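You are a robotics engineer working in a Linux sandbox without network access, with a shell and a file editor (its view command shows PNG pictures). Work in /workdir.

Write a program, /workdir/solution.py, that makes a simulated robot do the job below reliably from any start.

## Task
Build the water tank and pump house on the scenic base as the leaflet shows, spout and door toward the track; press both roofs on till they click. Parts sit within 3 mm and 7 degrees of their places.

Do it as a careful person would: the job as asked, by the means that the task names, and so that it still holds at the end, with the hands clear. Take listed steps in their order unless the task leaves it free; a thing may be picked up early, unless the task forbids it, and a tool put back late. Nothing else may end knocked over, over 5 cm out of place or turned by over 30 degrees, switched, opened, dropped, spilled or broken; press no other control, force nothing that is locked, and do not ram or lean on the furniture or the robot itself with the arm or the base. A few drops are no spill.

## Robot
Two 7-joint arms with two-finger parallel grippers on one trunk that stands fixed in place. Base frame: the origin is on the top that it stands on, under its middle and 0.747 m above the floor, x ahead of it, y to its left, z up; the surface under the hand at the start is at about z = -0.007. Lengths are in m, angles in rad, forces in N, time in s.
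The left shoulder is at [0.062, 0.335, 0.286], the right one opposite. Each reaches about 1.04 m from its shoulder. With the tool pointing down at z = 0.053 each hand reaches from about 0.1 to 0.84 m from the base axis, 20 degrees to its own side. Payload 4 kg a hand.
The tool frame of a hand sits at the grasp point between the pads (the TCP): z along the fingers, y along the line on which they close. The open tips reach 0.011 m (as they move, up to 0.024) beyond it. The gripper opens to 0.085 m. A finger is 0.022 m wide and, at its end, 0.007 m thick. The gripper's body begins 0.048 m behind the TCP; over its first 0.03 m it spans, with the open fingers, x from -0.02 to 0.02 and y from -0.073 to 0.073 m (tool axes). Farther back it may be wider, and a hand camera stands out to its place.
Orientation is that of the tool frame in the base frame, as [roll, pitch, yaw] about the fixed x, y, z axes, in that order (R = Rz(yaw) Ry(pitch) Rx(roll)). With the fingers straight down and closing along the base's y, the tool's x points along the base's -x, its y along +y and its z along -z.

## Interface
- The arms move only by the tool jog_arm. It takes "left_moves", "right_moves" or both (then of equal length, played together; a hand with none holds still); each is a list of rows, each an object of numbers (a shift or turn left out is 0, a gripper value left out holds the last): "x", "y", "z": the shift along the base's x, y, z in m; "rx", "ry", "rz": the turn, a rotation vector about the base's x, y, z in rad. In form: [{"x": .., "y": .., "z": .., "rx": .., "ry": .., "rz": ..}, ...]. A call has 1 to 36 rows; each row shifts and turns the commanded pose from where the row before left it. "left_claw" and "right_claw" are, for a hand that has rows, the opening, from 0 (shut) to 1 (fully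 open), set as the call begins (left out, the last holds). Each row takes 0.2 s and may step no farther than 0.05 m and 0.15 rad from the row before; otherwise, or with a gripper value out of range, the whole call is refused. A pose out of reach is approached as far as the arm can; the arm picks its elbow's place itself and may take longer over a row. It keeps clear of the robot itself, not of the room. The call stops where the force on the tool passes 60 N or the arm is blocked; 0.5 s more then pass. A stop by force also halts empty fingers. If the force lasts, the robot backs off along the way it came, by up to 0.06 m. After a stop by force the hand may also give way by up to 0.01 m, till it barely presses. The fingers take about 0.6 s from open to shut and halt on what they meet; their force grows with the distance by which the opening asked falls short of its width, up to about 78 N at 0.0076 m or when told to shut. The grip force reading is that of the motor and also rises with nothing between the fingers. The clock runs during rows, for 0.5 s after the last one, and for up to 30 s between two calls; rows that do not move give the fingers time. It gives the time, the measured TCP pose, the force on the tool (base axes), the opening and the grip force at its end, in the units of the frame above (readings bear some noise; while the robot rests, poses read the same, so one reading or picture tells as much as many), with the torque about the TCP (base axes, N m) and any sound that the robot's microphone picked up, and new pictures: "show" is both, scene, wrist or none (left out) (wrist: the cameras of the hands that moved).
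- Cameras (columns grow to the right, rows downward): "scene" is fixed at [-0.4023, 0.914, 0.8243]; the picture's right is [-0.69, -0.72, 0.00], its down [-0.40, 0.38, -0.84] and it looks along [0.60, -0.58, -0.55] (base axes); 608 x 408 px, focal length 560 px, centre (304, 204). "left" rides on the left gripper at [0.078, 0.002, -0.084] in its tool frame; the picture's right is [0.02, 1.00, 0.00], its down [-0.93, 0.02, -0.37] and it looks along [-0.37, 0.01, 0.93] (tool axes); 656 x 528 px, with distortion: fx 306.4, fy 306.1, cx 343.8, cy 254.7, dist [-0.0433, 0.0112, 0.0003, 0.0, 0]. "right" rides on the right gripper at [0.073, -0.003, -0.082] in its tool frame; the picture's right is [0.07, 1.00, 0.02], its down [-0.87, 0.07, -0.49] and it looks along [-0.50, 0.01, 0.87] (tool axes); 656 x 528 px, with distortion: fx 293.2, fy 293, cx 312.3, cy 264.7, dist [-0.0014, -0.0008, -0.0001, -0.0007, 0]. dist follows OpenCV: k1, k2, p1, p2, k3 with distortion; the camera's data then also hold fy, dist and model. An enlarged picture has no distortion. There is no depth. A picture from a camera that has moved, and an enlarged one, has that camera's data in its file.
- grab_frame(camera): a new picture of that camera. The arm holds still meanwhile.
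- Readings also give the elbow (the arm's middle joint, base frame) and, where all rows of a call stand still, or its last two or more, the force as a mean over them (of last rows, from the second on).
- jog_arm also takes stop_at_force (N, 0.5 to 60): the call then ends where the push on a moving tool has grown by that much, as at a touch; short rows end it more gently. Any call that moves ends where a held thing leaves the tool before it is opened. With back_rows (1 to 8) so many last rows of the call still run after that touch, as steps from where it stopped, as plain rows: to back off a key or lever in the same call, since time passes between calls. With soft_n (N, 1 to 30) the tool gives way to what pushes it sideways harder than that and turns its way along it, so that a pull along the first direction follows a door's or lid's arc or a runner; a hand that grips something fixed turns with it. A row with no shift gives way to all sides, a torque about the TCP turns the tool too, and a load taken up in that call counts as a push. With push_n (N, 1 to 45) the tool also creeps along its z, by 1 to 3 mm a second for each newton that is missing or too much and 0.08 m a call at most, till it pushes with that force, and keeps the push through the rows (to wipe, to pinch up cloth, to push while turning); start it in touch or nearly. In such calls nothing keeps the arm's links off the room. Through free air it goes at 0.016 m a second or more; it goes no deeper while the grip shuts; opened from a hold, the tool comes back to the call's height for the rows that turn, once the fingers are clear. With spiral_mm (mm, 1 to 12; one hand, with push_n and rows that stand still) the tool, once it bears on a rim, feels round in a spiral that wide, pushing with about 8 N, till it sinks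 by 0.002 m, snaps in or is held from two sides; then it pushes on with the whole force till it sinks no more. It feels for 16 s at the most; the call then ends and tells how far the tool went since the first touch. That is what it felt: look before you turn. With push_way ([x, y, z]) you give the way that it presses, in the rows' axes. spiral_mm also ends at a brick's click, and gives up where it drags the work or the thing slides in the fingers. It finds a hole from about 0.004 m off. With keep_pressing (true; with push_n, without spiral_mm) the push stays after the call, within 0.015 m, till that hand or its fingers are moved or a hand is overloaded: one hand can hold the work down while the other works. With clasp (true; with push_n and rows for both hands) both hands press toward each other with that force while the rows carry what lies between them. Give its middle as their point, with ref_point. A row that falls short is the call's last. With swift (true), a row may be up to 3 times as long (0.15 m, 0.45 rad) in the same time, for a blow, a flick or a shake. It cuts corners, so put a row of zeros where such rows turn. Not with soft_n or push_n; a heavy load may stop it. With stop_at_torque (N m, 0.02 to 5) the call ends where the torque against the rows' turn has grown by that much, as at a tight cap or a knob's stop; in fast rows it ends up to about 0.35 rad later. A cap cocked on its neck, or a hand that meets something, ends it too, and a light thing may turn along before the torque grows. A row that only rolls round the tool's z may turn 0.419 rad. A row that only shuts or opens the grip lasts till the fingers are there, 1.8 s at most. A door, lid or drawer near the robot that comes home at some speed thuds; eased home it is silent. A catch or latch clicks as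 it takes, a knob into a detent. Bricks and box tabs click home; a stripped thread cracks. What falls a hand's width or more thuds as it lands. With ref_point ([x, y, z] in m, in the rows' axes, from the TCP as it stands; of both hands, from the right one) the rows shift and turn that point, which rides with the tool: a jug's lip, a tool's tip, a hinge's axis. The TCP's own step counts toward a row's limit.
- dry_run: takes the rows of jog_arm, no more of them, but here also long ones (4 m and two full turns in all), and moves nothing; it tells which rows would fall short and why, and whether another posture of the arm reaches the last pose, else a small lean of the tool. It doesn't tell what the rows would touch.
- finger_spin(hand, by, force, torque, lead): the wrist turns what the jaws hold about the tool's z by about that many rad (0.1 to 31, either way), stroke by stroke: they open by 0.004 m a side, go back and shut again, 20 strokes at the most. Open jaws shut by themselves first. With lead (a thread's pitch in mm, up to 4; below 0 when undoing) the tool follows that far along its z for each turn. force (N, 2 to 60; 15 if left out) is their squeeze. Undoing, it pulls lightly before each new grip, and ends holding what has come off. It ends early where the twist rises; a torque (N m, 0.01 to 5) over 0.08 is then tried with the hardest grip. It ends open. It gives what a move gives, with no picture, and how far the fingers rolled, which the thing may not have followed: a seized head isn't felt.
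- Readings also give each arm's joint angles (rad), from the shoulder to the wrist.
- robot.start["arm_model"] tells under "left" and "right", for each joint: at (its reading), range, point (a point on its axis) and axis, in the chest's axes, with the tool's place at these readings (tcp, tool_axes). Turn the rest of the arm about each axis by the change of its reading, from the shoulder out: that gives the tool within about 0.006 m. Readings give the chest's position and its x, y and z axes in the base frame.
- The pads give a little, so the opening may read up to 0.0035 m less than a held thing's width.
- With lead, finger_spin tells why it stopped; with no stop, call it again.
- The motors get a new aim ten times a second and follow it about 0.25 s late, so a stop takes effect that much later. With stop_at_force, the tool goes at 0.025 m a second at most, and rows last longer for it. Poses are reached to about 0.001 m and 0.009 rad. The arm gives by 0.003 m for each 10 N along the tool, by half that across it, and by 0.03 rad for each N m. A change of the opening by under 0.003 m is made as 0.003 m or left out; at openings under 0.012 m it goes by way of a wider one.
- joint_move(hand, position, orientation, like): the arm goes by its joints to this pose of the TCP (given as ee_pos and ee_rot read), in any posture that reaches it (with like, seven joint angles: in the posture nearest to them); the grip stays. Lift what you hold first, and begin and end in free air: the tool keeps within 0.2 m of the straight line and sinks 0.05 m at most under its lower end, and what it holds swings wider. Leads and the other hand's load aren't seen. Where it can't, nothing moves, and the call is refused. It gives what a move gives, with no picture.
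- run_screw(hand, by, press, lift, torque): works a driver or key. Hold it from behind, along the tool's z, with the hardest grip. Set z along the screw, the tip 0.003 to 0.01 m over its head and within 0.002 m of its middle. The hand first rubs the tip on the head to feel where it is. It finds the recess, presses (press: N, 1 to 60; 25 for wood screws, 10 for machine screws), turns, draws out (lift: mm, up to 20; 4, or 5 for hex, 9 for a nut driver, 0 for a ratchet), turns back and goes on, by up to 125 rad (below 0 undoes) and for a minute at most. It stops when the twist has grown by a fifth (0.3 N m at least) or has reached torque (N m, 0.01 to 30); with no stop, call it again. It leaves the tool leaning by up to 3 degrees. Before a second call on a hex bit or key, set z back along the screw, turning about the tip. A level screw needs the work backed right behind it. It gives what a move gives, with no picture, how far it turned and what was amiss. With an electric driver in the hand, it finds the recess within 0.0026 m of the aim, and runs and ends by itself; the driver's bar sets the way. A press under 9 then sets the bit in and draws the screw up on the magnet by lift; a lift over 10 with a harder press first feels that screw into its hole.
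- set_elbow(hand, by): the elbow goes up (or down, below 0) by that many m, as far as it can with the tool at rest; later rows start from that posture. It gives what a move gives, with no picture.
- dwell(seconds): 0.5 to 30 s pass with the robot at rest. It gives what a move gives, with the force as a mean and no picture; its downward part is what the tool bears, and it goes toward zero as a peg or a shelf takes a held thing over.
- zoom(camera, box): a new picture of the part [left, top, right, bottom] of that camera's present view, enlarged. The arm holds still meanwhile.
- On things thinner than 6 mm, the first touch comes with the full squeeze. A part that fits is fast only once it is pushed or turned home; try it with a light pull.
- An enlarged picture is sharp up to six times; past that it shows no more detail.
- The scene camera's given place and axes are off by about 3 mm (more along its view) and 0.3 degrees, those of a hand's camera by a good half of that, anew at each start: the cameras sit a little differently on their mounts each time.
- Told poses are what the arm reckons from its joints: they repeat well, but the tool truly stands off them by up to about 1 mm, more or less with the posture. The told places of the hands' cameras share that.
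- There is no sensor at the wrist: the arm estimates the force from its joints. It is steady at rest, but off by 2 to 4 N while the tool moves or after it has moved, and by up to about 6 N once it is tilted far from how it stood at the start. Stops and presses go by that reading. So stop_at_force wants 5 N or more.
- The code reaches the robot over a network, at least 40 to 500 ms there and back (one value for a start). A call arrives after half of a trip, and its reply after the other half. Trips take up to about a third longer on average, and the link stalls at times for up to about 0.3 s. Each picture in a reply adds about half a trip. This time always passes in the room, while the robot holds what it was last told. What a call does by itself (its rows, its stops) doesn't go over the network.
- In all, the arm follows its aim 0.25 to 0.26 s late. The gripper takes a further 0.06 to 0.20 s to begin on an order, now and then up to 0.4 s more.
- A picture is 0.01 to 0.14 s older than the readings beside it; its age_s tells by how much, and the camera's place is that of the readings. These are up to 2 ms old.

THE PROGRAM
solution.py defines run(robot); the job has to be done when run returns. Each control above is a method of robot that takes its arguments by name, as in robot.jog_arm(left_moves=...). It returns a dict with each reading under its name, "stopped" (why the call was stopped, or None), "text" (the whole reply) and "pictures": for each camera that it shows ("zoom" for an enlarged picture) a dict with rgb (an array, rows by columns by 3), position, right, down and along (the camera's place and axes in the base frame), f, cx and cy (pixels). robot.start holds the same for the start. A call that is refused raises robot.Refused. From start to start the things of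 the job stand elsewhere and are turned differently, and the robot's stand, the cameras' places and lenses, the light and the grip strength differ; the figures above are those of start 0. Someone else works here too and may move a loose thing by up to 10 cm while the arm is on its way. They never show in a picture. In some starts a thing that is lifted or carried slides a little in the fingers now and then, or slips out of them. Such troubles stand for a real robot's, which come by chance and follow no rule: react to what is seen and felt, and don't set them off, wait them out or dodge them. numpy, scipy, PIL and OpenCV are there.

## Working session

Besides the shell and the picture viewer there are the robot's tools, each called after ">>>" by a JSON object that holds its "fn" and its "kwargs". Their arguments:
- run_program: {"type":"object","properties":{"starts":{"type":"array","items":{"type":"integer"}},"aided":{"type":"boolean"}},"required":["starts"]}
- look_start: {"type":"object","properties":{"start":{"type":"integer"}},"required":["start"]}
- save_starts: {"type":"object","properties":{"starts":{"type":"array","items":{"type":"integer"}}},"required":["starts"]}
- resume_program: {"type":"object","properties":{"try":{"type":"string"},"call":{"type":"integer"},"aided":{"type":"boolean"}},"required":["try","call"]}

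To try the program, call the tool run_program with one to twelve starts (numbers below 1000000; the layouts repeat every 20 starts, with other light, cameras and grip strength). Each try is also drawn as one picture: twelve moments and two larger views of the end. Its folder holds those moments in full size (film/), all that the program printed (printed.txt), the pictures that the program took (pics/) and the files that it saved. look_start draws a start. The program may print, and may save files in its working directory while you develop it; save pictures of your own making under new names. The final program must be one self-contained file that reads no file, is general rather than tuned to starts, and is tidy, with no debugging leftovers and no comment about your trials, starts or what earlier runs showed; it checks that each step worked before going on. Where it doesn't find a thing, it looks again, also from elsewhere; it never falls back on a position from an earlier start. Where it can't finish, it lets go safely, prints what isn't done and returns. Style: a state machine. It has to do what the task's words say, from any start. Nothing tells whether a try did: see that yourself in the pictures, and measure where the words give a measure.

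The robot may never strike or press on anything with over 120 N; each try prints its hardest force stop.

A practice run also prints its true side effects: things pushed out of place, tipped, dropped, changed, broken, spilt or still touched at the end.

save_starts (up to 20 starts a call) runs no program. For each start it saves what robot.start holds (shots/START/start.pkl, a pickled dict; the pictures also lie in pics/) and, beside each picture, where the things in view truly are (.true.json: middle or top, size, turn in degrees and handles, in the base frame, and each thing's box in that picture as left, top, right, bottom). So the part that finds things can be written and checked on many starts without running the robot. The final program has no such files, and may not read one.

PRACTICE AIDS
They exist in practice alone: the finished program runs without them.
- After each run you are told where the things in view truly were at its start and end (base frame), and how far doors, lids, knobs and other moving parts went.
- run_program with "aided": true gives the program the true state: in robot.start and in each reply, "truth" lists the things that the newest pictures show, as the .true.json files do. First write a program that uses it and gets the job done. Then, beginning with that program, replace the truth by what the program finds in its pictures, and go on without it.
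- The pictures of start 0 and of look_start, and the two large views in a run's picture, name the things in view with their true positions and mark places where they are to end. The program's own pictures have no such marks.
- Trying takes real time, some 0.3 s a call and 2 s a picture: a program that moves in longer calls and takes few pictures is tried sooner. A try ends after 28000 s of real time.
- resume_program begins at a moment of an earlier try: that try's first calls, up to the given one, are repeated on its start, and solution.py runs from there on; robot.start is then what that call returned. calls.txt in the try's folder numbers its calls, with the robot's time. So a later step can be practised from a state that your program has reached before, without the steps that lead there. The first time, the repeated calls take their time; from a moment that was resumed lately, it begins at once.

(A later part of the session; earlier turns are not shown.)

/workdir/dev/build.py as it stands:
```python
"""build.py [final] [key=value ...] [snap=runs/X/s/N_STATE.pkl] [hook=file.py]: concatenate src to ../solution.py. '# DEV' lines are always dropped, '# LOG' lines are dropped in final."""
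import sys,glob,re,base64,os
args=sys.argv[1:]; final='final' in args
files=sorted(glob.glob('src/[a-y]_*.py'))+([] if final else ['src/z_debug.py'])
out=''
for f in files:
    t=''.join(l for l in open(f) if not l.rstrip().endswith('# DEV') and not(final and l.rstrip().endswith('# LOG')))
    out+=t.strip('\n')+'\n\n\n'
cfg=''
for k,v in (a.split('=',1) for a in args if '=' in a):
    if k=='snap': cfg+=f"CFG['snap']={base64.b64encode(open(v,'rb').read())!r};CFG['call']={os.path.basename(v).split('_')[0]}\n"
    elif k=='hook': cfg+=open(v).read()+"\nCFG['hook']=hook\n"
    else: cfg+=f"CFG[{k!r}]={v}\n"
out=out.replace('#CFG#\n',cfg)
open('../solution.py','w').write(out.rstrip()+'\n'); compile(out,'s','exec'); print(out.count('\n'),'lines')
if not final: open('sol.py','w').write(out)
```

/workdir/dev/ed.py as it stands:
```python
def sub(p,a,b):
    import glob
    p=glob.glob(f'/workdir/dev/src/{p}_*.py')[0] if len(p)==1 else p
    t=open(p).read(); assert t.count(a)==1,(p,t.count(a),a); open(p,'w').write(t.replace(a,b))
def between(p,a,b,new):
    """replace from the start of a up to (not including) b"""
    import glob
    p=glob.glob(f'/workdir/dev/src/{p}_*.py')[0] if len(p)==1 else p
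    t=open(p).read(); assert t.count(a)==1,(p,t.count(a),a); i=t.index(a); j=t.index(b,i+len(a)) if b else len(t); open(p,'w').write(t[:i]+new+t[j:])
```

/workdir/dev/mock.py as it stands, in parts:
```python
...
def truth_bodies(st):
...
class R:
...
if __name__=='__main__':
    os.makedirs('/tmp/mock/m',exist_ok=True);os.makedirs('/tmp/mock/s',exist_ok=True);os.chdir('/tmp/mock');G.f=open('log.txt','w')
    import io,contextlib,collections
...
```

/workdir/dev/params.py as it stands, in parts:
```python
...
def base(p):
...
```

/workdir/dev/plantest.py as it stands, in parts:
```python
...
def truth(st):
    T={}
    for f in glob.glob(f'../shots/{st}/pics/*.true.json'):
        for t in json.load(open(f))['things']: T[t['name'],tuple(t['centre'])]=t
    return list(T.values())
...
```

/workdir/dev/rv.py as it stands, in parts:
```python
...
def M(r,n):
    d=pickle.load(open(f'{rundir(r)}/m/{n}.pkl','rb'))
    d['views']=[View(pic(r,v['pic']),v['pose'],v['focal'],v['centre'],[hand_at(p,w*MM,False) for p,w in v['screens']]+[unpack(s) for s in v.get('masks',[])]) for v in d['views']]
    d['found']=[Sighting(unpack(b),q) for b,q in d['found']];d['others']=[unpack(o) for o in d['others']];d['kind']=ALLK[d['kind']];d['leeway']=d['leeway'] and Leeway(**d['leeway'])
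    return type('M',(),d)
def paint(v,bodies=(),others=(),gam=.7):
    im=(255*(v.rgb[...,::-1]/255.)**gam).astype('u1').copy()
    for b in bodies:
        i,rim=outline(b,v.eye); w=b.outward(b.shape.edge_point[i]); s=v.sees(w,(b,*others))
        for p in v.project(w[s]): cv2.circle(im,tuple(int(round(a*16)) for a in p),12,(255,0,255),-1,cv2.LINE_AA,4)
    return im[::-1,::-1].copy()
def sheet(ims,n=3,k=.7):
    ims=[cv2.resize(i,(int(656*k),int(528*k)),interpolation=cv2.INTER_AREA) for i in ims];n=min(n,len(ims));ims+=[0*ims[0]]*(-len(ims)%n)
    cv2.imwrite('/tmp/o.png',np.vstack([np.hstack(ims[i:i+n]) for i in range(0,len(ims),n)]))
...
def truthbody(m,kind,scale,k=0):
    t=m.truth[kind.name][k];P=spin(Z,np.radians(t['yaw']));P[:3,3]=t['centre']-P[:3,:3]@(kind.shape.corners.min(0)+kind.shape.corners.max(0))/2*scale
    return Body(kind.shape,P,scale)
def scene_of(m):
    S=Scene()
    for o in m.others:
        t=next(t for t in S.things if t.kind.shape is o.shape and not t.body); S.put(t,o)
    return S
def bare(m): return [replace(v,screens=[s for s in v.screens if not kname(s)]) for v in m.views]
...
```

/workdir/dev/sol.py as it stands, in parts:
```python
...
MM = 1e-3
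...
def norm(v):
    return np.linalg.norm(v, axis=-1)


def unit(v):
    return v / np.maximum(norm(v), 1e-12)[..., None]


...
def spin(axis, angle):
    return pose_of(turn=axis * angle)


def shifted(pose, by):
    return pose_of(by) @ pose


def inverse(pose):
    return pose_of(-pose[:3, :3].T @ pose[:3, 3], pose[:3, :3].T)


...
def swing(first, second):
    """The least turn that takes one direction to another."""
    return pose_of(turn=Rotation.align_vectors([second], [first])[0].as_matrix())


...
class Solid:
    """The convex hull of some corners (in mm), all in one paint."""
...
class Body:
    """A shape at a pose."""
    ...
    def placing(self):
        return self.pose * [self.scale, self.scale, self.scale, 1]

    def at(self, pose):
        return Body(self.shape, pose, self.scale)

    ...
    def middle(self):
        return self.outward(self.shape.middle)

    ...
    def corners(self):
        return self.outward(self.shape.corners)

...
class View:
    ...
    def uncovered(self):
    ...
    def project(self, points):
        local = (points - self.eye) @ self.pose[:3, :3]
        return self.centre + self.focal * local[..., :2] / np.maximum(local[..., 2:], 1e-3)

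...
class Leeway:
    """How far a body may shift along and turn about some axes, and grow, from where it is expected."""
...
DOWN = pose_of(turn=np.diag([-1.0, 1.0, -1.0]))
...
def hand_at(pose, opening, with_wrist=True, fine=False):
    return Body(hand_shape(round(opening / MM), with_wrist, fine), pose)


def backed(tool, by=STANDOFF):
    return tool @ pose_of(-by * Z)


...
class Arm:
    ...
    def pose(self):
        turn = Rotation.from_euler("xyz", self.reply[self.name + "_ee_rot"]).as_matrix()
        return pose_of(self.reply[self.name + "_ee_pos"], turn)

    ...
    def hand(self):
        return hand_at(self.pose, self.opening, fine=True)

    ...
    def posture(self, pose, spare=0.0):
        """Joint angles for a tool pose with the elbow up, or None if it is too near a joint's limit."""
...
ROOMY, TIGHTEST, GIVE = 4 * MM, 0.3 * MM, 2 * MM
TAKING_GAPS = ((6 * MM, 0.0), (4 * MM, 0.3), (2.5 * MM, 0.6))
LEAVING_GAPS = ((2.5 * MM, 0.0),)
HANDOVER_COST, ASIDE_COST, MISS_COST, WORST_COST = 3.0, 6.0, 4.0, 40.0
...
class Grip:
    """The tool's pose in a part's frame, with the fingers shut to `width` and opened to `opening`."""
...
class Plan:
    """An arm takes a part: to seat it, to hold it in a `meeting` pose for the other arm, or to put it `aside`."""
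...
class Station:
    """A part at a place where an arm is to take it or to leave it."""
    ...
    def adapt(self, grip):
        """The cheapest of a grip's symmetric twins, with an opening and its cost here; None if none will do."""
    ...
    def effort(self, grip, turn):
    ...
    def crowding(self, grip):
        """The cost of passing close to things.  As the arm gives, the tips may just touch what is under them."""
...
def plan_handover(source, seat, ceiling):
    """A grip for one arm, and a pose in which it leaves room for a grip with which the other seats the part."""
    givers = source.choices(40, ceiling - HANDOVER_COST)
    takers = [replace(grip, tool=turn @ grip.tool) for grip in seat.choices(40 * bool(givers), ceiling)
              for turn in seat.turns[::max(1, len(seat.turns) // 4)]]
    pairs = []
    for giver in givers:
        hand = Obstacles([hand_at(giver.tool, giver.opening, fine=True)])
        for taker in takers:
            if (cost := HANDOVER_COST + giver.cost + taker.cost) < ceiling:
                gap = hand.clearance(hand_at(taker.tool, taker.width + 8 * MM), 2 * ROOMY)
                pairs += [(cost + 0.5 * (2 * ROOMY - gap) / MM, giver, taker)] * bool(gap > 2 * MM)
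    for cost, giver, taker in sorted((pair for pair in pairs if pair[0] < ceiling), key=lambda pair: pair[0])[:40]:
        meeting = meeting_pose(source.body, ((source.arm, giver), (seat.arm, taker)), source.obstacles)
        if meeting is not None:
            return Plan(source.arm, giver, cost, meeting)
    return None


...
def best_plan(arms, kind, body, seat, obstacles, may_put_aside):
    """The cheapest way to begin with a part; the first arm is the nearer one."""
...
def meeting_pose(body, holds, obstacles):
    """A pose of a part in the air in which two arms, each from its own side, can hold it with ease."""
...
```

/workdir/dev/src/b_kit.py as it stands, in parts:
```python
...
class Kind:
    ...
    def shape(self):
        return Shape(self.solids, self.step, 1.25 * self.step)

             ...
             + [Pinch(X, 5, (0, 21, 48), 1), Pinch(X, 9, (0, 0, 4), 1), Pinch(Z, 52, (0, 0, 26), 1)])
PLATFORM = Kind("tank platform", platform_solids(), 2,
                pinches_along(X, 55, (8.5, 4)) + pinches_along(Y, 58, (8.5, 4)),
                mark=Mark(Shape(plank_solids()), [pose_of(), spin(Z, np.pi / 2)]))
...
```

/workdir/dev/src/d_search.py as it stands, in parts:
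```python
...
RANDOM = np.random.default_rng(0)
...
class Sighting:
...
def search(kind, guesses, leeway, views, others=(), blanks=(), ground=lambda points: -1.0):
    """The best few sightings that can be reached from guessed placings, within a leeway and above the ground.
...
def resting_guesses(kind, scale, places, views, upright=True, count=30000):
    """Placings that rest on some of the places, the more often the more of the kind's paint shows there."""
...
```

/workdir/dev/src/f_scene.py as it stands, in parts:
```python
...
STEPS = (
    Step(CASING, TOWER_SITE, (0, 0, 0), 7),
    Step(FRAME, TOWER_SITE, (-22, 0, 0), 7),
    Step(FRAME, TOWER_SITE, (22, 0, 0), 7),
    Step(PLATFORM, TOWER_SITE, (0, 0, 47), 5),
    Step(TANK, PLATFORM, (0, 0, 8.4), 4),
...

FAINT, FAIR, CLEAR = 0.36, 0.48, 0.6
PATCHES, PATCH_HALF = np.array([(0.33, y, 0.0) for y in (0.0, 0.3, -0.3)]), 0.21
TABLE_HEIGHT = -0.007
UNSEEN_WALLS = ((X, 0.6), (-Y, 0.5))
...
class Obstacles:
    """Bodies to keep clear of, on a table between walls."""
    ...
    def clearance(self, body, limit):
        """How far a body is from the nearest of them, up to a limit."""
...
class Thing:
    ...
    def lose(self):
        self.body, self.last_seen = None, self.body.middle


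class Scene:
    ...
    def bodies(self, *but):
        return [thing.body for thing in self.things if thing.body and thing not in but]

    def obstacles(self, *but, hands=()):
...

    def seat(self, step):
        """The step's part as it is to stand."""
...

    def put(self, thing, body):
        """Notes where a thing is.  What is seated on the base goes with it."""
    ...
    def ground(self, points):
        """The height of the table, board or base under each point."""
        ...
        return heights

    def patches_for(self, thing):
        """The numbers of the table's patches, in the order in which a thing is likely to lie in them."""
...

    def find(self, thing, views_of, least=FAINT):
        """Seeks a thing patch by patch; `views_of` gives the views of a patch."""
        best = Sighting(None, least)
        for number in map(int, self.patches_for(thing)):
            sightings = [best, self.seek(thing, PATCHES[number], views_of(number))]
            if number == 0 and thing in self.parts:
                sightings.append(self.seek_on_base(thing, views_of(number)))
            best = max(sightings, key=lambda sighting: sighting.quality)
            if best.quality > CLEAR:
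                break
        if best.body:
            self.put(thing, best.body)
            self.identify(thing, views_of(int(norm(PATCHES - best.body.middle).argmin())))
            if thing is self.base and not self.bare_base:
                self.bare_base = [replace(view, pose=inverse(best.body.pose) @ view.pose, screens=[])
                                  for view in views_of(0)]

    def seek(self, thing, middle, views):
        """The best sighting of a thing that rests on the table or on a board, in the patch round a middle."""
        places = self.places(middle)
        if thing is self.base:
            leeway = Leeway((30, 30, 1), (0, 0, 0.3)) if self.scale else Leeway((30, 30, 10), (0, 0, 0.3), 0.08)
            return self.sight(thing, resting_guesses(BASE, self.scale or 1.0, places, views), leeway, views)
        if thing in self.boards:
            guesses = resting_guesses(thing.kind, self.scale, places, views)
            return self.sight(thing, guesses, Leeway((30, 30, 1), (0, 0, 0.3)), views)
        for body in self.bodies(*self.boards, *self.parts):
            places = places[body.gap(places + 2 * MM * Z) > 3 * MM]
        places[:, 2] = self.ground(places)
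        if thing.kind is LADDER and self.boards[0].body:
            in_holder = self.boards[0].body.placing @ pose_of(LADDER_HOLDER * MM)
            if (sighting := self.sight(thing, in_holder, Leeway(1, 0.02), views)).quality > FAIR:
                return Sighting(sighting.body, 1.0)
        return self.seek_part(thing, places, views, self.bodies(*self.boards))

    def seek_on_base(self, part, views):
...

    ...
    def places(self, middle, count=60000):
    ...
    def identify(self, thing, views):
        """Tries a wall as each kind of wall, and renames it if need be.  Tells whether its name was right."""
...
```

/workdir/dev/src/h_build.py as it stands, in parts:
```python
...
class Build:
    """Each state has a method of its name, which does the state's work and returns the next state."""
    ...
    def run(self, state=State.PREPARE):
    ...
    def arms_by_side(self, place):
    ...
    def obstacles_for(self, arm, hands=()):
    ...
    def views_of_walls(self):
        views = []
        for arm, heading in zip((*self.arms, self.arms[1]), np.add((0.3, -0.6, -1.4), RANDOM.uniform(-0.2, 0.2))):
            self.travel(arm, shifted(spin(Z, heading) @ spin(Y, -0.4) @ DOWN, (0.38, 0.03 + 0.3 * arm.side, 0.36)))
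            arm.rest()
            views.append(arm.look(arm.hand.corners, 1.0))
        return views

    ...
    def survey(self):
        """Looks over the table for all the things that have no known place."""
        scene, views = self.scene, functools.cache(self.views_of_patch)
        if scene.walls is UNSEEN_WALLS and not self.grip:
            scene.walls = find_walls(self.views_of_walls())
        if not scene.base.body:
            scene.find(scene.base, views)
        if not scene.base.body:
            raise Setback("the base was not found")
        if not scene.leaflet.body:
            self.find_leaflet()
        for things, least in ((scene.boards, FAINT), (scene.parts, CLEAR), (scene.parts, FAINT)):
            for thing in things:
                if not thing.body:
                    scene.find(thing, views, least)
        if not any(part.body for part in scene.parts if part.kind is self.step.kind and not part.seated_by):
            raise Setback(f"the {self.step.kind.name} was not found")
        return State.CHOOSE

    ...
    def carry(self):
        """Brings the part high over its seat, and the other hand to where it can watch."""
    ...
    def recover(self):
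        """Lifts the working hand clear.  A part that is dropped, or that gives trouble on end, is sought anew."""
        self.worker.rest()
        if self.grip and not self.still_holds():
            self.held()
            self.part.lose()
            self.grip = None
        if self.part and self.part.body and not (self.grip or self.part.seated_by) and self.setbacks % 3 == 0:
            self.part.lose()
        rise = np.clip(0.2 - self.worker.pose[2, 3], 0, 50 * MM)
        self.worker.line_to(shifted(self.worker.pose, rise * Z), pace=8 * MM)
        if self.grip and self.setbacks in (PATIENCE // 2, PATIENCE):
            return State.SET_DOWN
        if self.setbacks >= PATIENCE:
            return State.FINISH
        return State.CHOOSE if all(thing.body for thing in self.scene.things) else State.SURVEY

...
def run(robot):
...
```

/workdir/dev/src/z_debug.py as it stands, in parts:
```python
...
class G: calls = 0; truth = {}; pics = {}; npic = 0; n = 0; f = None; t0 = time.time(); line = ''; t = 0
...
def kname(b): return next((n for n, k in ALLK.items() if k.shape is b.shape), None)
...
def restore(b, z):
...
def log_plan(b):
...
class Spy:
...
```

```bash
cd /workdir/runs; sed -n 1,30p 014_start13/log.txt | cut -c1-110; grep -n -A22 "^HAND_OVER" 014_start13/log.txt | head -48 | cut -c1-170
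```

```text
PREPARE call 4 t=0 real=3 pipe casing
    5 jog r [ 0.   0.  32.9]  -> [ 431.9 -158.   359.7] F[ 0.1 -1.3  0.9] w85.1 g0   
    6 joi r   -> [ 360.5 -359.8  280.3] F[0.3 0.7 0.8] w85.1 g0   
    7 jog r  right_claw=0.71 -> [ 360.  -359.8  280. ] F[-0.1  0.8  0.3] w60.5 g0   
  m1 pads pads g1 p1+1 q=0.75 moved [ 0.2  2.  -2.5] [ 0. -0.  0.] 
    10 jog l [ 0.   0.  59.3]  -> [461.  286.6 360.6] F[0.2 0.  2.1] w85.1 g0   
    11 joi l   -> [360.4 399.8 309.7] F[-0.9  0.   1.4] w85.1 g0   
    12 jog l [ -0.4   0.2 -29.7] stop_at_force=12.00 -> [359.9 400.1 280.5] F[-0.3 -0.5  1.1] w85.1 g0   
    13 jog l  left_claw=0.71 -> [360.  400.1 280.6] F[-0.5 -0.5  1.1] w60.5 g0   
  m2 pads pads g1 p2+1 q=0.72 moved [-0.2 -1.1 -1.6] [0. 0. 0.] 
SURVEY call 15 t=35 real=26 pipe casing
RECOVER call 15 t=35 real=26 pipe casing
    17 jog l   -> [360.  400.1 280.6] F[-0.5 -0.4  1.2] w60.5 g0   
SURVEY call 17 t=39 real=27 pipe casing
RECOVER call 17 t=39 real=27 pipe casing
    19 jog l   -> [360.  400.1 280.6] F[-0.6 -0.5  1.1] w60.5 g0   
SURVEY call 19 t=41 real=28 pipe casing
    20 joi l   -> [380.1 329.8 359.7] F[-2.  -1.5  1.6] w60.5 g0   
    23 joi r   -> [ 379.6 -270.   359.9] F[-0.6 -0.1  0.6] w60.5 g0   
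    26 joi r   -> [ 380.3 -270.   359.5] F[-0.5  1.1  0.1] w60.0 g0   
  # walls [130.3 120.7] [(-0.15, 0.735), (-0.99, 0.55)]
    29 joi r   -> [ 360.  -359.8  280.1] F[-0.2  1.4 -0.5] w60.5 g0   
    30 jog l  left_claw=1.00 -> [380.2 329.9 359.7] F[-2.3 -1.5  1.6] w85.1 g0   
    31 joi l   -> [229.1  60.1 357. ] F[-1.2 -0.6  1.5] w85.1 g0   
    37 joi l   -> [372.1  82.  313.8] F[-1.  -0.6  1. ] w85.1 g0   
  m3 sight scenic base g30000 p6+8 q=0.80 0.80 0.80  err [ 0.8  0.2 -1.6] yaw 0.4 tilt 0/0
    43 joi l   -> [356.   23.5 318. ] F[-2.3 -0.8  1.9] w85.1 g0   
  m4 sight leaflet g1 p14+1 q=0.60 0.59 0.58 0.39 moved [ 7.3 75.9  2.3] [-0.   0.   1.5] err [-18.7   6.    0
    46 joi l   -> [267.8 231.9 313.8] F[-1.9 -0.8  2.2] w85.1 g0   
    52 joi l   -> [405.7 247.4 313.9] F[-0.5 -1.2  1.8] w85.1 g0   
137:HAND_OVER call 121 t=285 real=510 pipe casing
138-    122 joi l   -> [364.    8.3 282.6] F[ 0.4  0.4 -0.3] w17.7 g21   
139-    123 joi r   -> [444.9 -84.2 302.3] F[0.5 0.3 1.9] w85.1 g0   
140-  m71 sight pipe casing g1 p47+2 q=0.75 0.75 0.75 moved [-0.2 -0.3  0.5] [-0.  -0.6  0.1] err [-0.7 -0.   0. ] yaw -2.8 tilt 27/27
141-RECOVER call 127 t=293 real=532 pipe casing
142-    129 jog l   -> [363.7   8.3 282.2] F[0.8 0.2 0.4] w17.7 g22   
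143-CHOOSE call 129 t=305 real=541 pipe casing
144:HAND_OVER call 129 t=305 real=541 pipe casing
145-  m72 sight pipe casing g1 p49+2 q=0.74 0.74 moved [-0.  0. -0.] [-0. -0.  0.] err [-0.8 -0.   0. ] yaw -2.8 tilt 27/27
146-RECOVER call 133 t=305 real=553 pipe casing
147-    135 jog l   -> [363.7   8.3 282.2] F[0.8 0.2 0.5] w17.7 g22   
148-SET_DOWN call 135 t=317 real=562 pipe casing
149-    136 joi r   -> [ 360.5 -360.5  279.8] F[-0.7  0.5  1. ] w85.1 g0   
150-    137 joi l   -> [228.5 109.7  46.4] F[-0.6 -1.4  0.5] w17.7 g22   
151-    138 jog l [  0.    0.  -27.5] stop_at_force=8.00 -> [228.5 109.2  23. ] F[-1.7 -0.8  2.4] w17.3 g21  in row 18 (left hand): the force on the tool changed by as mu
152-    139 jog l  left_claw=0.35 -> [228.6 109.2  22.9] F[-1.7 -1.   2. ] w29.7 g0   
153-    140 jog l [-0.1 -0.5 45. ]  -> [228.8 109.1  68. ] F[ 0.2 -0.6  1.7] w29.7 g0   
154-CHOOSE call 140 t=332 real=580 pipe casing
155-INSPECT call 140 t=332 real=580 pipe casing
156-    141 jog l  left_claw=1.00 -> [228.4 109.2  67.9] F[ 0.2 -0.8  1.8] w85.1 g0   
157-    142 joi l   -> [286.1 141.7 150.9] F[ 0.9 -1.3  1.2] w85.1 g0   
158-    145 joi l   -> [258.6 122.4 159. ] F[-1.1 -1.3  2. ] w85.1 g0   
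159-  m73 sight pipe casing g36 p51+2 q=0.82 0.82 0.82  err [-0.2  0.3 -1.4] yaw -9.7 tilt 90/90
160-  m74 sight pipe casing g1 p51+2 q=0.84 0.84 0.84 0.84 moved [ 0.7 -0.2  0. ] [ 0. -0.  0.] err [ 0.5  0.1 -1.3] yaw 23.0 tilt 90/90
161-  m75 sight timber frame g1 p53+1 q=0.64 0.64 0.64 0.64 moved [0.3 0.8 0.5] [-0.  -0.  -1.2] err [ 1.1  1.  -0.3] yaw -0.7 tilt 0/0
162-  m76 sight ladder g1 p53+1 q=0.60 0.60 0.60 0.60 moved [ 1.3 -0.5  1.6] [-0.  -0.   1.8] err [0.3 0.4 0.3] yaw 1.3 tilt 0/0
163-PLAN call 148 t=341 real=591 pipe casing
164-  # l c3.6 w18+12 z9 o7 t90 HANDOVER
165-TAKE call 148 t=341 real=600 pipe casing
166-    149 joi l   -> [260.6 101.   65.9] F[-1.1 -1.9  2.1] w84.9 g0   
--
173:HAND_OVER call 157 t=366 real=617 pipe casing
174-    158 joi l   -> [356.8  24.  262.2] F[-0.8 -0.8  1.1] w17.7 g22   
175-    159 joi r   -> [457.7 -31.8 335.6] F[-0.9  1.6  0. ] w85.1 g0   
176-  m78 sight pipe casing g1 p55+2 q=0.79 0.79 moved [-0.4 -1.5  0.8] [ 0.5 -0.1 -0.1] err [-0.5  0.1 -0.2] yaw 29.9 tilt 56/56
177-    164 joi r   -> [327.8 -99.5 330.8] F[-1.6 -0.5 -0.2] w85.1 g0   
178-    165 jog r [ 11.3  35.4 -25.4] stop_at_force=12.00 -> [339.1 -63.  305.3] F[-1.  -0.2  1.5] w85.1 g0   
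179-  m79 sight pipe casing g1 p57+1 q=0.81 0.81 0.81 0.81 moved [ 0.1 -0.1  0.4] [ 0.1 -0.1  0.2] err [-0.4 -0.   0.2] yaw 30.2 tilt 56/56
180-    168 jog r  right_claw=0.35 -> [339.1 -63.5 305.4] F[-1.4  0.8  1.7] w29.7 g0   
181-    169 jog r [  6.7  19.4 -13.6] stop_at_force=12.00 -> [345.5 -43.3 291.7] F[ 0.8 -0.1  0.9] w29.7 g0   
182-    170 jog r [  5.4  15.  -11.1] stop_at_force=8.00 -> [351.1 -28.3 280.8] F[-1.2 -1.   0.8] w29.7 g0   
183-    171 jog r  right_claw=0.15 -> [351.  -29.3 281.5] F[ 0.3 -1.6  1.1] w17.7 g22   
184-    173 jog l  left_claw=0.35 -> [356.7  24.4 262.7] F[-1.4 -0.6  1.4] w29.7 g0   
185-    174 jog l [-18.5  27.8  30.2]  -> [338.4  51.5 292.7] F[-0.9 -1.8  1.9] w29.7 g0   
186-    175 jog l [-18.6  27.8  30.1] stop_at_force=12.00 -> [320.1  79.8 322.6] F[-1.3 -0.3  2.4] w29.7 g0   
187-    176 joi l   -> [360.1 400.5 279.8] F[-1.3 -3.2  0.5] w29.7 g0   
188-CARRY call 176 t=404 real=661 pipe casing
189-    177 joi r   -> [421.6  32.  128. ] F[-0.6  0.5  0.3] w17.7 g22   
```

```bash
cat /tmp/bash_jobs.1000/857b765baaea/stdout; cd /workdir/dev; cat > /tmp/t.py <<'E'
from mock import *
def load(run,snap):
    st=int(run.split('start')[1])%20;r=R(st);b=r.b=Build(Spy(r));z=pickle.load(open(f'/workdir/runs/{run}/s/{snap}.pkl','rb'));state=restore(b,z)
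    for a,e in zip(b.arms,z['arms']): a.mount=e[1];a.reply=e[2];r.s.update({k:v for k,v in e[2].items() if k.startswith(a.name)})
    return b,state
if __name__=='__main__':
    b,_=load('014_start13','15_SURVEY');a=b.arms[0]
    for h in (.1,.2,.3,.4,.5):
        g=shifted(spin(Z,h)@spin(Y,-.4)@DOWN,(.38,.33,.36));print(h,a.posture(g),b.obstacles_for(a).clearance(hand_at(g,.06),.1))
    b,_=load('014_start13','127_RECOVER');giver,taker,part=b.worker,b.helper,b.part
    src=Station(taker,part.kind,part.body,b.scene.obstacles(part,hands=[giver.hand]),TAKING_GAPS,in_air=True);seat=Station(taker,part.kind,b.seat,b.scene.obstacles(part),LEAVING_GAPS)
    n=0
    for g in sorted(src.grips,key=lambda g:g.cost):
        if seat.adapt(g):
            for t in src.turns:
                tw=Grip(t@g.tool,g.width,0,g.width+.008);c=src.crowding(tw)
                if c<np.inf: n+=1;n<8 and print(c,src.effort(g,t),taker.posture(part.body.pose@tw.tool),taker.posture(part.body.pose@tw.tool,-.3))
    print(n)
E
cp /tmp/t.py snapload.py; ./py /tmp/t.py; sed -i '/^if __name__/,$d' snapload.py
```

```text
MISS 014_start0 43 pipe_casing 0.24 279.8
MISS 014_start13 95 timber_frame 0.22 328.9
MISS 014_start19 197 two-window_wall 0.45 215.6
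MISS 014_start19 230 end_wall 0.60 154.1
MISS 014_start19 257 end_wall 0.29 110.7
MISS 012_start15 10 tank_platform 0.37 96.0
MISS 014_start13 55 pipe_casing 0.27 299.2
MISS 014_start19 41 end_wall 0.56 113.1
MISS 014_start19 234 end_wall 0.20 114.4
MISS 014_start19 253 end_wall 0.64 165.7
water_tank 14 [0.76, 0.79, 0.79, 0.8] false []
gabled_roof 16 [0.56, 0.75, 0.75, 0.75] false [0.3, 0.31, 0.35]
timber_frame 28 [0.5, 0.52, 0.56, 0.57] false [0.22, 0.37, 0.38]
pipe_casing 13 [0.77, 0.78, 0.83, 0.83] false [0.24, 0.27]
two-window_wall 17 [0.55, 0.56, 0.56, 0.61] false [0.32, 0.34, 0.42, 0.45, 0.47, 0.53]
end_wall 31 [0.55, 0.55, 0.56, 0.57] false [0.42, 0.42, 0.43, 0.56, 0.6, 0.64]
ladder 2 [0.42, 1.0] false [0.39]
chimney 13 [0.62, 0.63, 0.7, 0.72] false []
tank_platform 14 [0.64, 0.66, 0.67, 0.68] false [0.37]
round_roof 13 [0.64, 0.69, 0.74, 0.74] false [0.31, 0.35, 0.36]
door_wall 14 [0.53, 0.62, 0.71, 0.72] false []
0.1 None 0.08280516
0.2 [ 0.1 -0.3  0.   2.   0.1  1.   2.8] 0.09020362
0.3 [ 0.2 -0.2  0.   2.   0.2  1.1  2.6] 0.09628807
0.4 [ 0.2 -0.2  0.   2.   0.3  1.1  2.4] 0.089730375
0.5 [ 0.3 -0.2  0.   1.9  0.3  1.1  2.3] 0.086349756
0
```

```bash
cd /workdir/dev; cat >> rv.py <<'E'
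def around(m,b,half=110,both=True):
    ims=[];done=[]
    for v in sorted(m.views,key=lambda v:norm(v.project(b.middle)-(328,264))):
        if any(norm(v.eye-e)<.01 for e in done): continue
        done.append(v.eye);p=v.project(b.middle)
        for im in [paint(v)]*both+[paint(replace(v,rgb=(v.rgb*(.45+.55*v.uncovered[...,None])).astype('u1')),[b])]:
            ims.append(cv2.warpAffine(im[::-1,::-1].copy(),np.array([[1,0,half-p[0]],[0,1,half*.8-p[1]]]),(2*half,int(1.6*half)))[::-1,::-1].copy())
    return ims
E
cat > /tmp/t.py <<'E'
from rv import *
r='012_start15'
m=M(r,10);s=m.found[0].body.scale;S=scene_of(m);V=bare(m)
print(m.truth['tank platform'],[kname(o) for o in m.others])
tb=truthbody(m,PLATFORM,s)
m.views=[replace(v,screens=v.screens+S.bodies(*S.boards),slabs=S.bodies(*S.parts)) for v in V]
x=search(PLATFORM,tb.placing[None],Leeway(2,.06),V,m.others,(),S.ground);print([y.quality for y in x],(S.ground(x[0].body.corners)-x[0].body.corners[:,2]).max())
x=search(PLATFORM,tb.placing[None],Leeway(2,.06),m.views,m.others,(),S.ground);print([y.quality for y in x])
sheet(around(m,x[0].body,150),4,.55)
th=next(t for t in S.parts if t.kind is PLATFORM)
for i in range(3): y=S.seek(th,PATCHES[1],V);print(y.quality,(y.body.middle-tb.middle)*1e3)
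pl=S.places(PATCHES[1]);pl[:,2]=S.ground(pl);g=resting_guesses(PLATFORM,s,pl,m.views);print((norm((g[:,:3,3]-tb.pose[:3,3])[:,:2])<.01).sum())
E
./py /tmp/t.py
```

```text
[{'name': 'tank platform', 'centre': [0.318, 0.332, 0.003], 'size': [0.052, 0.055, 0.012], 'yaw': -101.0, 'tilt': 0, 'foot_top_z': [-0.003, 0.008]}] ['scenic base', 'leaflet', 'tank parts board', 'house parts board', 'water tank']
[np.float64(0.5805706440312978), np.float64(0.5801815766546219), np.float64(0.5482437577280064)] 0.000666269745701652
[np.float64(0.6058263177331755), np.float64(0.6055172846921529), np.float64(0.5209257275919488)]
0.5055372527819562 [-1.45 -0.15 -3.95]
0.4797296931465426 [-90.59 -22.23  22.99]
0.4771854963664696 [-90.94 -21.89  19.84]
710
```

View /tmp/o.png

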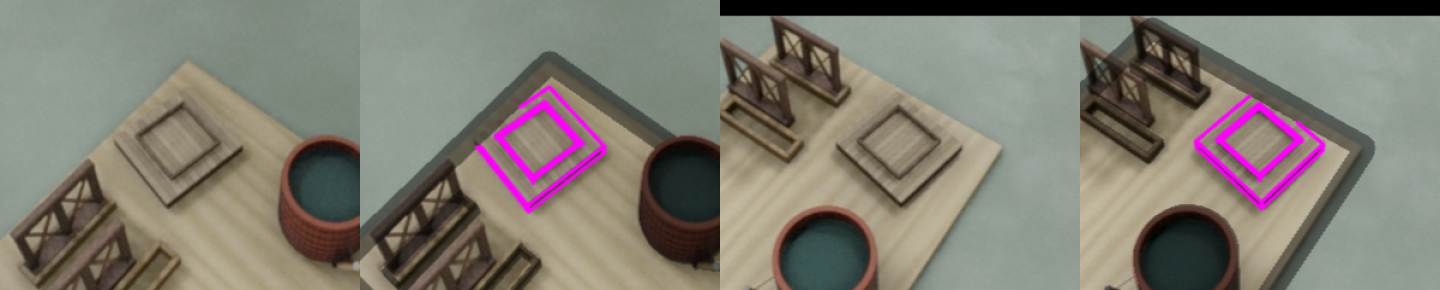

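```bash
cd /workdir/dev; cat > /tmp/e.py <<'E'
from ed import *
between('f','''    def find(self, thing, views_of, least=FAINT):''','''    def seek(self, thing''','''    def find_parts(self, views_of):
        """Seeks the lost parts.  Those that do not show clearly get a second try when the others are known."""
        first = {part.kind: self.find(part, views_of, CLEAR) for part in self.parts if not part.body}
        for part in sorted(self.parts, key=lambda part: -first.get(part.kind, UNSEEN).quality):
            if not part.body:
                self.find(part, views_of, FAINT, first.get(part.kind, UNSEEN))

    def find(self, thing, views_of, least=FAINT, best=UNSEEN):
        """Seeks a thing patch by patch, and notes the best sighting if it will do.  `views_of` shows a patch."""
        if best.body and Obstacles(self.bodies(self.base, *self.boards)).clearance(best.body, MM) < -MM:
            best = UNSEEN
        for number in map(int, self.patches_for(thing)):
            sightings = [best, self.seek(thing, PATCHES[number], views_of(number))]
            if number == 0 and thing in self.parts:
                sightings.append(self.seek_on_base(thing, views_of(number)))
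            best = max(sightings, key=lambda sighting: sighting.quality)
            if best.quality > CLEAR:
                break
        if best.quality > least:
            self.put(thing, best.body)
            self.identify(thing, views_of(int(norm(PATCHES - best.body.middle).argmin())))
            if thing is self.base and not self.bare_base:
                self.bare_base = [replace(view, pose=inverse(best.body.pose) @ view.pose, screens=[])
                                  for view in views_of(0)]
        return best

''')
sub('f','''FAINT, FAIR, CLEAR = 0.36, 0.48, 0.6
''','''FAINT, FAIR, CLEAR = 0.36, 0.48, 0.6
UNSEEN = Sighting(None, 0.0)
''')
between('h','''        for things, least in''','''        if not any(part.body for part in scene.parts''','''        for board in scene.boards:
            if not board.body:
                scene.find(board, views)
        scene.find_parts(views)
''')
sub('h','np.add((0.3, -0.6, -1.4), RANDOM.uniform(-0.2, 0.2))','np.add((0.4, -0.55, -1.4), RANDOM.uniform(-0.1, 0.1))')
sub('h','''        if self.part and self.part.body and not (self.grip or self.part.seated_by) and self.setbacks % 3 == 0:
            self.part.lose()
''','''        for part in self.scene.parts:
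            if part.body and not (self.grip or part.seated_by) and self.setbacks % 4 == 0:
                part.lose()
''')
sub('h','''A part that is dropped, or that gives trouble on end, is sought anew.''','''A dropped part is sought anew, and so are all if setbacks go on.''')
sub('g','''        hand = Obstacles([hand_at(giver.tool, giver.opening, fine=True)])
        for taker in takers:
            if (cost := HANDOVER_COST + giver.cost + taker.cost) < ceiling:
                gap = hand.clearance(hand_at(taker.tool, taker.width + 8 * MM), 2 * ROOMY)
''','''        hand = Obstacles([hand_at(giver.tool, opening, fine=True) for opening in (giver.width, giver.opening)])
        for taker in takers:
            if (cost := HANDOVER_COST + giver.cost + taker.cost) < ceiling:
                gap = 2 * ROOMY
                for back, wider in ((0, 8), (0, 0), (15, 8)):
                    if gap > 2 * MM:
                        gap = hand.clearance(hand_at(backed(taker.tool, back * MM), taker.width + wider * MM), gap)
''')
E
./py /tmp/e.py; python build.py limit=6000; cat > poses.py <<'E'
"""poses.py k n: planner coverage for each kind x resting pose x place (mock)"""
from mock import *
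import io,contextlib
K,N=int(sys.argv[1]),int(sys.argv[2]);rng=np.random.default_rng(int(sys.argv[3]) if len(sys.argv)>3 else 0);jobs=[]
def rests(k):
    h=Solid(k.shape.corners/MM);com=k.shape.skin_point.mean(0);out=[]
    for n in np.unique(np.round(h.normals,3),axis=0):
        R_=swing(unit(n),-Z);c=carry(R_,h.corners);f=c[c[:,2]<c[:,2].min()+.1*MM][:,:2]
        if len(f)<3: continue
        d=cv2.pointPolygonTest(cv2.convexHull(np.float32(f/MM)),tuple(map(float,carry(R_,com)[:2]/MM)),True)
        if d>1.0 and not any((carry(t,n)@o)>.9 for o in out for t in k.symmetries): out.append(unit(n))
    return out
for i in (0,1,3,4,5,6,7,9,11,12):
    for n in rests(STEPS[i].kind):
        for where in ('base','table'): jobs.append((i,n,where,int(rng.integers(20)),int(rng.integers(1e6))))
os.makedirs('/tmp/mock/m',exist_ok=True);os.makedirs('/tmp/mock/s',exist_ok=True);os.chdir('/tmp/mock')
for j,(i,n,where,st,seed) in list(enumerate(jobs))[K::N]:
    g=np.random.default_rng(seed);tb=truth_bodies(st);r=R(st);b=r.b=Build(Spy(r));S=b.scene;k=STEPS[i].kind
    for t in S.things:
        e=next((e for e in tb if e[0] is t.kind),None)
        if e: tb.remove(e);S.put(t,e[1])
    B=S.base.body;S.walls=((B.pose[:3,1],B.pose[:3,1]@B.middle+.335),(B.pose[:3,0],B.pose[:3,0]@B.middle+.575))
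    for s in STEPS[:i]: p=next(p for p in S.parts if p.kind is s.kind and not p.seated_by);p.seated_by=s;p.body=S.seat(s)
    p=next(p for p in S.parts if p.kind is k and not p.seated_by);seat=S.seat(STEPS[i])
    for _ in range(999):
        P=spin(Z,g.uniform(0,7))@swing(n,-Z);xy=seat.middle[:2]+g.normal(size=2)*.04 if where=='base' else g.uniform((.2,-.42),(.48,.42))
        body=Body(k.shape,P,S.scale);body=body.at(shifted(P,np.r_[xy-body.middle[:2],0]));h=S.ground(body.corners)
        body=body.at(shifted(body.pose,Z*(h.max()-body.corners[:,2].min())))
        if np.ptp(h)<.001 and (h.max()>S.table+.012)==(where=='base') and S.obstacles(p).clearance(body.at(shifted(body.pose,2*MM*Z)),MM)>=MM: break
    t=time.time();plan=best_plan(b.arms_by_side(body.middle),k,body,seat,S.obstacles(p),True);b.chosen=plan;G.line=''
    if plan: log_plan(b)
    print(j,k.name,n.round(1),where,st,np.round(body.middle[:2]*100),G.line or 'NONE','%.0fs'%(time.time()-t),flush=True)
E
(timeout 560 ./py poses.py 0 2 > /tmp/p0.txt 2>&1 & timeout 560 ./py poses.py 1 2 > /tmp/p1.txt 2>&1; wait); sort -n /tmp/p?.txt | tr -s ' ' | sed 's/\. /./g'
```

```text
2212 lines
0 pipe casing [-1.-0.-0.] base 17 [30.-2.] | r c4.1 w18+12 z9 o7 t90 HANDOVER 34s
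1 pipe casing [-1.-0.-0.] table 10 [40.22.] | l c6.4 w18+12 z26 o8 t90 ASIDE 59s
2 pipe casing [-0.-0.-1.] base 6 [44.4.] | l c0.1 w18+12 z36 o0 t0 0s
3 pipe casing [-0.-0.-1.] table 1 [ 29.-24.] | r c1.0 w18+12 z36 o0 t0 1s
4 pipe casing [-0.-0.1.] base 3 [37.1.] | l c3.7 w18+12 z16 o0 t180 HANDOVER 11s
5 pipe casing [-0.-0.1.] table 12 [ 34.-36.] | r c3.6 w18+12 z16 o0 t180 HANDOVER 8s
6 timber frame [-1.-0.0.] base 10 [29.-2.] | r c10.4 w52+12 z26 o3 t90 HANDOVER 76s
7 timber frame [-1.-0.0.] table 19 [22.40.] | l c9.2 w52+12 z11 o0 t120 HANDOVER 35s
8 timber frame [ 0.-1.-0.] base 12 [31.3.] | l c4.1 w9+12 z4 o7 t90 HANDOVER 11s
9 timber frame [ 0.-1.-0.] table 11 [43.16.] | l c6.7 w9+12 z6 o6 t105 HANDOVER 26s
10 timber frame [-0.-0.-1.] base 5 [27.9.] | l c0.2 w52+12 z38 o0 t0 0s
11 timber frame [-0.-0.-1.] table 13 [ 22.-23.] | r c1.4 w52+12 z38 o2 t15 1s
12 timber frame [0.0.1.] base 7 [36.8.] | l c3.7 w52+12 z12 o0 t180 HANDOVER 8s
13 timber frame [0.0.1.] table 11 [ 21.-24.] | r c4.4 w52+12 z11 o2 t165 HANDOVER 5s
14 tank platform [-1.0.0.] base 15 [25.4.] | l c3.4 w58+12 z8 o7 t90 HANDOVER 56s
15 tank platform [-1.0.0.] table 16 [43.15.] | l c3.4 w58+12 z8 o8 t90 HANDOVER 19s
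16 tank platform [-0.-1.-0.] base 1 [36.-0.] | r c3.0 w55+12 z9 o7 t90 HANDOVER 15s
17 tank platform [-0.-1.-0.] table 0 [21.5.] | l c3.0 w55+12 z9 o8 t90 HANDOVER 26s
18 tank platform [-0.-0.-1.] base 1 [33.-0.] | r c5.4 w58+5 z2 o4 t15 51s
19 tank platform [-0.-0.-1.] table 9 [ 32.-35.] | r c0.1 w58+12 z1 o0 t0 0s
20 tank platform [-0.-0.1.] base 8 [30.10.] | l c3.7 w58+12 z11 o0 t180 HANDOVER 17s
21 tank platform [-0.-0.1.] table 0 [ 22.-16.] | l c3.6 w55+12 z12 o0 t180 HANDOVER 15s
22 water tank [-1.-0.1 -0.] base 0 [33.3.] | l c5.3 w52+12 z26 o7 t105 HANDOVER 17s
23 water tank [-1.-0.1 -0.] table 10 [22.16.] | l c5.6 w52+12 z36 o8 t90 HANDOVER 24s
24 water tank [-0.9 0.5 0.] base 5 [28.11.] | l c5.5 w52+12 z36 o7 t90 HANDOVER 58s
25 water tank [-0.9 0.5 0.] table 15 [ 28.-37.] | r c5.5 w52+12 z11 o9 t105 HANDOVER 39s
26 water tank [-0.8 -0.6 0.] base 9 [28.-1.] | r c4.5 w52+12 z26 o7 t105 HANDOVER 11s
27 water tank [-0.8 -0.6 0.] table 16 [ 21.-19.] | r c4.4 w52+12 z26 o7 t105 HANDOVER 17s
28 water tank [-0.5 0.6 -0.7] base 7 [35.0.] | l c3.2 w52+8 z29 o2 t15 1s
29 water tank [-0.5 0.6 -0.7] table 19 [ 22.-13.] | r c2.7 w52+12 z29 o4 t30 0s
30 water tank [-0.5 0.9 -0.] base 16 [32.-3.] | r c4.5 w52+12 z26 o7 t105 HANDOVER 24s
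31 water tank [-0.5 0.9 -0.] table 14 [24.-9.] | r c4.3 w52+12 z38 o7 t105 HANDOVER 29s
32 water tank [ 0.-0.-1.] base 17 [31.-7.] | r c0.2 w52+12 z29 o0 t0 0s
33 water tank [ 0.-0.-1.] table 11 [38.41.] | l c0.1 w52+12 z29 o0 t0 0s
34 water tank [ 0.-0.1.] base 16 [29.5.] | l c3.4 w52+12 z44 o0 t180 HANDOVER 11s
35 water tank [ 0.-0.1.] table 7 [20.20.] | l c3.9 w52+12 z43 o2 t165 HANDOVER 4s
36 water tank [0.1 1.0.] base 8 [31.7.] | l c4.5 w52+12 z38 o7 t105 HANDOVER 34s
37 water tank [0.1 1.0.] table 14 [ 23.-10.] | r c4.9 w52+12 z14 o7 t90 HANDOVER 33s
38 water tank [ 0.5 0.6 -0.7] base 1 [32.3.] | l c2.6 w52+12 z30 o4 t30 0s
39 water tank [ 0.5 0.6 -0.7] table 10 [ 44.-20.] | r c2.9 w52+12 z29 o4 t30 0s
40 water tank [ 0.6 0.8 -0.] base 13 [37.6.] | l c6.4 w52+12 z41 o7 t90 HANDOVER 60s
41 water tank [ 0.6 0.8 -0.] table 5 [48.34.] | l c4.2 w52+12 z14 o7 t90 HANDOVER 14s
42 water tank [ 0.8 -0.6 -0.] base 14 [33.4.] | l c4.4 w52+12 z38 o7 t105 HANDOVER 42s
43 water tank [ 0.8 -0.6 -0.] table 10 [47.41.] | l c4.4 w52+12 z26 o7 t105 HANDOVER 19s
45 water tank [1.0.3 0.] table 6 [41.32.] | l c5.7 w52+12 z17 o6 t120 HANDOVER 17s
47 round roof [-0.6 0.1 0.8] table 14 [26.22.] | l c5.5 w57+12 z14 o4 t150 HANDOVER 65s
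49 round roof [-0.0.-1.] table 7 [ 36.-39.] | r c0.0 w14+12 z20 o0 t0 0s
51 ladder [-1.-0.0.1] table 6 [ 46.-36.] | r c6.8 w13+12 z20 o5 t90 HANDOVER 55s
53 ladder [ 0.-1.-0.] table 1 [ 33.-40.] | r c6.0 w3+12 z50 o5 t90 HANDOVER 32s
55 ladder [-0.-0.-1.] table 11 [ 29.-23.] | r c1.3 w13+12 z85 o5 t0 1s
```

```bash
cd /workdir/dev; cat > /tmp/e.py <<'E'
from ed import *
between('g','''    pairs = []
    for giver in givers:''','''def plan_aside''','''    hands = [Obstacles([hand_at(giver.tool, opening, fine=True) for opening in (giver.width, giver.opening)])
             for giver in givers]
    pairs = [(HANDOVER_COST + giver.cost + taker.cost, giver, hand, taker)
             for giver, hand in zip(givers, hands) for taker in takers]
    best = None
    for cost, giver, hand, taker in sorted(pairs, key=lambda pair: pair[0]):
        gap, needed = 2 * ROOMY, max(2 * MM, 2 * ROOMY - 2 * (ceiling - cost) * MM)
        for back, wider in ((0, 8), (0, 0), (15, 8)):
            if gap > needed:
                gap = hand.clearance(hand_at(backed(taker.tool, back * MM), taker.width + wider * MM), gap)
        if gap > needed:
            meeting = meeting_pose(source.body, ((source.arm, giver), (seat.arm, taker)), source.obstacles)
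            if meeting is not None:
                best = Plan(source.arm, giver, cost + 0.5 * (2 * ROOMY - gap) / MM, meeting)
                ceiling = best.cost - 0.3
    return best


''')
E
./py /tmp/e.py; python build.py limit=6000; sed -i 's/list(enumerate(jobs))\[K::N\]/list(enumerate(jobs))[K::N]/' poses.py; (timeout 500 ./py poses.py 46 1 > /tmp/p0.txt 2>&1 & ./py -m cProfile -s cumtime poses.py 6 1000 | grep -E "sol.py|HAND" | head -22 | cut -c1-120; wait); sort -n /tmp/p0.txt | tr -s ' ' | sed 's/\. /./g'
```

```text
2213 lines
6 timber frame [-1. -0.  0.] base 10 [29. -2.]  | r c10.4 w52+12 z26 o3 t90 HANDOVER 81s
        1    0.000    0.000   80.650   80.650 sol.py:1571(best_plan)
     3440    0.149    0.000   79.656    0.023 sol.py:1482(adapt)
     5917    0.202    0.000   77.277    0.013 sol.py:1505(crowding)
     9575    4.291    0.000   73.652    0.008 sol.py:1197(clearance)
    27441    0.054    0.000   54.804    0.002 sol.py:150(gap)
    27543   48.057    0.002   52.413    0.002 sol.py:145(gaps)
        2    0.009    0.004   49.531   24.766 sol.py:1541(plan_handover)
        4    0.001    0.000   48.643   12.161 sol.py:1519(choices)
      114    0.000    0.000   48.641    0.427 sol.py:1524(<genexpr>)
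      156    0.020    0.000   48.641    0.312 sol.py:1522(<genexpr>)
        2    0.004    0.002   31.041   15.520 sol.py:1527(plan_direct)
   190714    0.881    0.000    6.414    0.000 sol.py:193(inward)
   358246    4.654    0.000    4.719    0.000 sol.py:57(carry)
      631    0.012    0.000    3.123    0.005 sol.py:1211(hidden_share)
    10096    0.035    0.000    3.043    0.000 sol.py:221(hides)
    10096    1.678    0.000    2.655    0.000 sol.py:153(hides)
   267641    1.407    0.000    2.362    0.000 sol.py:36(pose_of)
   190716    1.021    0.000    2.189    0.000 sol.py:53(inverse)
    10320    0.033    0.000    2.179    0.000 sol.py:1485(<genexpr>)
     6880    0.142    0.000    2.146    0.000 sol.py:1494(effort)
   152691    0.136    0.000    1.949    0.000 sol.py:200(corners)
46 round roof [-0.6 0.1 0.8] base 5 [27.9.] | l c6.4 w57+12 z11 o6 t120 HANDOVER 113s
47 round roof [-0.6 0.1 0.8] table 14 [26.22.] | l c5.5 w57+12 z14 o4 t150 HANDOVER 14s
48 round roof [-0.0.-1.] base 0 [32.7.] | l c0.4 w14+12 z19 o0 t0 0s
49 round roof [-0.0.-1.] table 7 [ 36.-39.] | r c0.0 w14+12 z20 o0 t0 0s
50 ladder [-1.-0.0.1] base 8 [31.7.] | l c8.6 w13+12 z21 o3 t105 HANDOVER 31s
51 ladder [-1.-0.0.1] table 6 [ 46.-36.] | r c6.8 w13+12 z20 o5 t90 HANDOVER 9s
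52 ladder [ 0.-1.-0.] base 15 [32.-4.] | r c17.1 w3+12 z90 o3 t60 ASIDE 27s
53 ladder [ 0.-1.-0.] table 1 [ 33.-40.] | r c6.0 w3+12 z50 o5 t90 HANDOVER 5s
54 ladder [-0.-0.-1.] base 13 [43.-5.] | r c1.3 w13+12 z85 o5 t0 0s
55 ladder [-0.-0.-1.] table 11 [ 29.-23.] | r c1.3 w13+12 z85 o5 t0 0s
56 ladder [-0.-0.1.] base 17 [40.-6.] | r c4.7 w13+12 z27 o0 t180 HANDOVER 8s
57 ladder [-0.-0.1.] table 17 [22.31.] | l c6.5 w13+12 z56 o4 t150 HANDOVER 4s
58 door wall [-1.0.0.] base 14 [41.-2.] | r c6.7 w4+12 z29 o7 t75 ASIDE 14s
59 door wall [-1.0.0.] table 15 [34.36.] | l c4.9 w4+12 z4 o7 t90 HANDOVER 4s
60 door wall [ 0.-1.0.] base 11 [27.-3.] | l c11.8 w44+12 z1 o3 t90 HANDOVER 24s
61 door wall [ 0.-1.0.] table 19 [29.10.] | l c10.2 w44+12 z30 o3 t90 HANDOVER 10s
62 door wall [-0.-0.1.] base 18 [34.-8.] | r c3.9 w4+12 z16 o0 t180 HANDOVER 1s
63 door wall [-0.-0.1.] table 12 [43.24.] | l c3.8 w4+12 z16 o0 t180 HANDOVER 1s
64 end wall [-1.0.0.] base 17 [39.-8.] | r c7.2 w4+12 z36 o7 t90 ASIDE 24s
65 end wall [-1.0.0.] table 18 [ 26.-24.] | r c6.7 w4+12 z2 o5 t75 HANDOVER 10s
66 end wall [-0.-1.0.] base 17 [39.-8.] | r c20.9 w32+8 z1 o3 t90 HANDOVER 39s
67 end wall [-0.-1.0.] table 15 [ 28.-33.] | l c21.9 w32+12 z6 o3 t90 HANDOVER 16s
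68 end wall [-0.0.1.] base 0 [34.1.] | l c8.1 w4+12 z17 o0 t180 HANDOVER 15s
69 end wall [-0.0.1.] table 12 [41.25.] | l c5.2 w4+12 z16 o0 t180 HANDOVER 5s
70 gabled roof [-1.-0.-0.] base 10 [29.-3.] | r c10.2 w49+5 z12 o8 t90 HANDOVER 17s
71 gabled roof [-1.-0.-0.] table 15 [24.24.] | l c8.7 w49+12 z8 o7 t105 HANDOVER 9s
72 gabled roof [-0.-0.8 0.7] base 8 [31.-4.] NONE 33s
73 gabled roof [-0.-0.8 0.7] table 9 [ 31.-41.] | r c5.2 w58+12 z18 o5 t135 HANDOVER 2s
74 gabled roof [-0.-0.-1.] base 3 [37.0.] | l c0.5 w17+8 z18 o0 t0 0s
75 gabled roof [-0.-0.-1.] table 0 [ 42.-26.] | r c0.0 w17+12 z17 o0 t0 0s
76 gabled roof [-0.-0.1.] base 18 [34.-8.] | r c6.0 w58+12 z20 o5 t180 HANDOVER 5s
77 gabled roof [-0.-0.1.] table 6 [ 36.-25.] | r c7.3 w49+12 z13 o0 t180 HANDOVER 3s
78 chimney [-1.0.-0.] base 12 [33.-6.] | l c15.4 w13+8 z12 o1 t45 34s
79 chimney [-1.0.-0.] table 0 [26.6.] | l c7.5 w13+12 z18 o5 t90 ASIDE 20s
```

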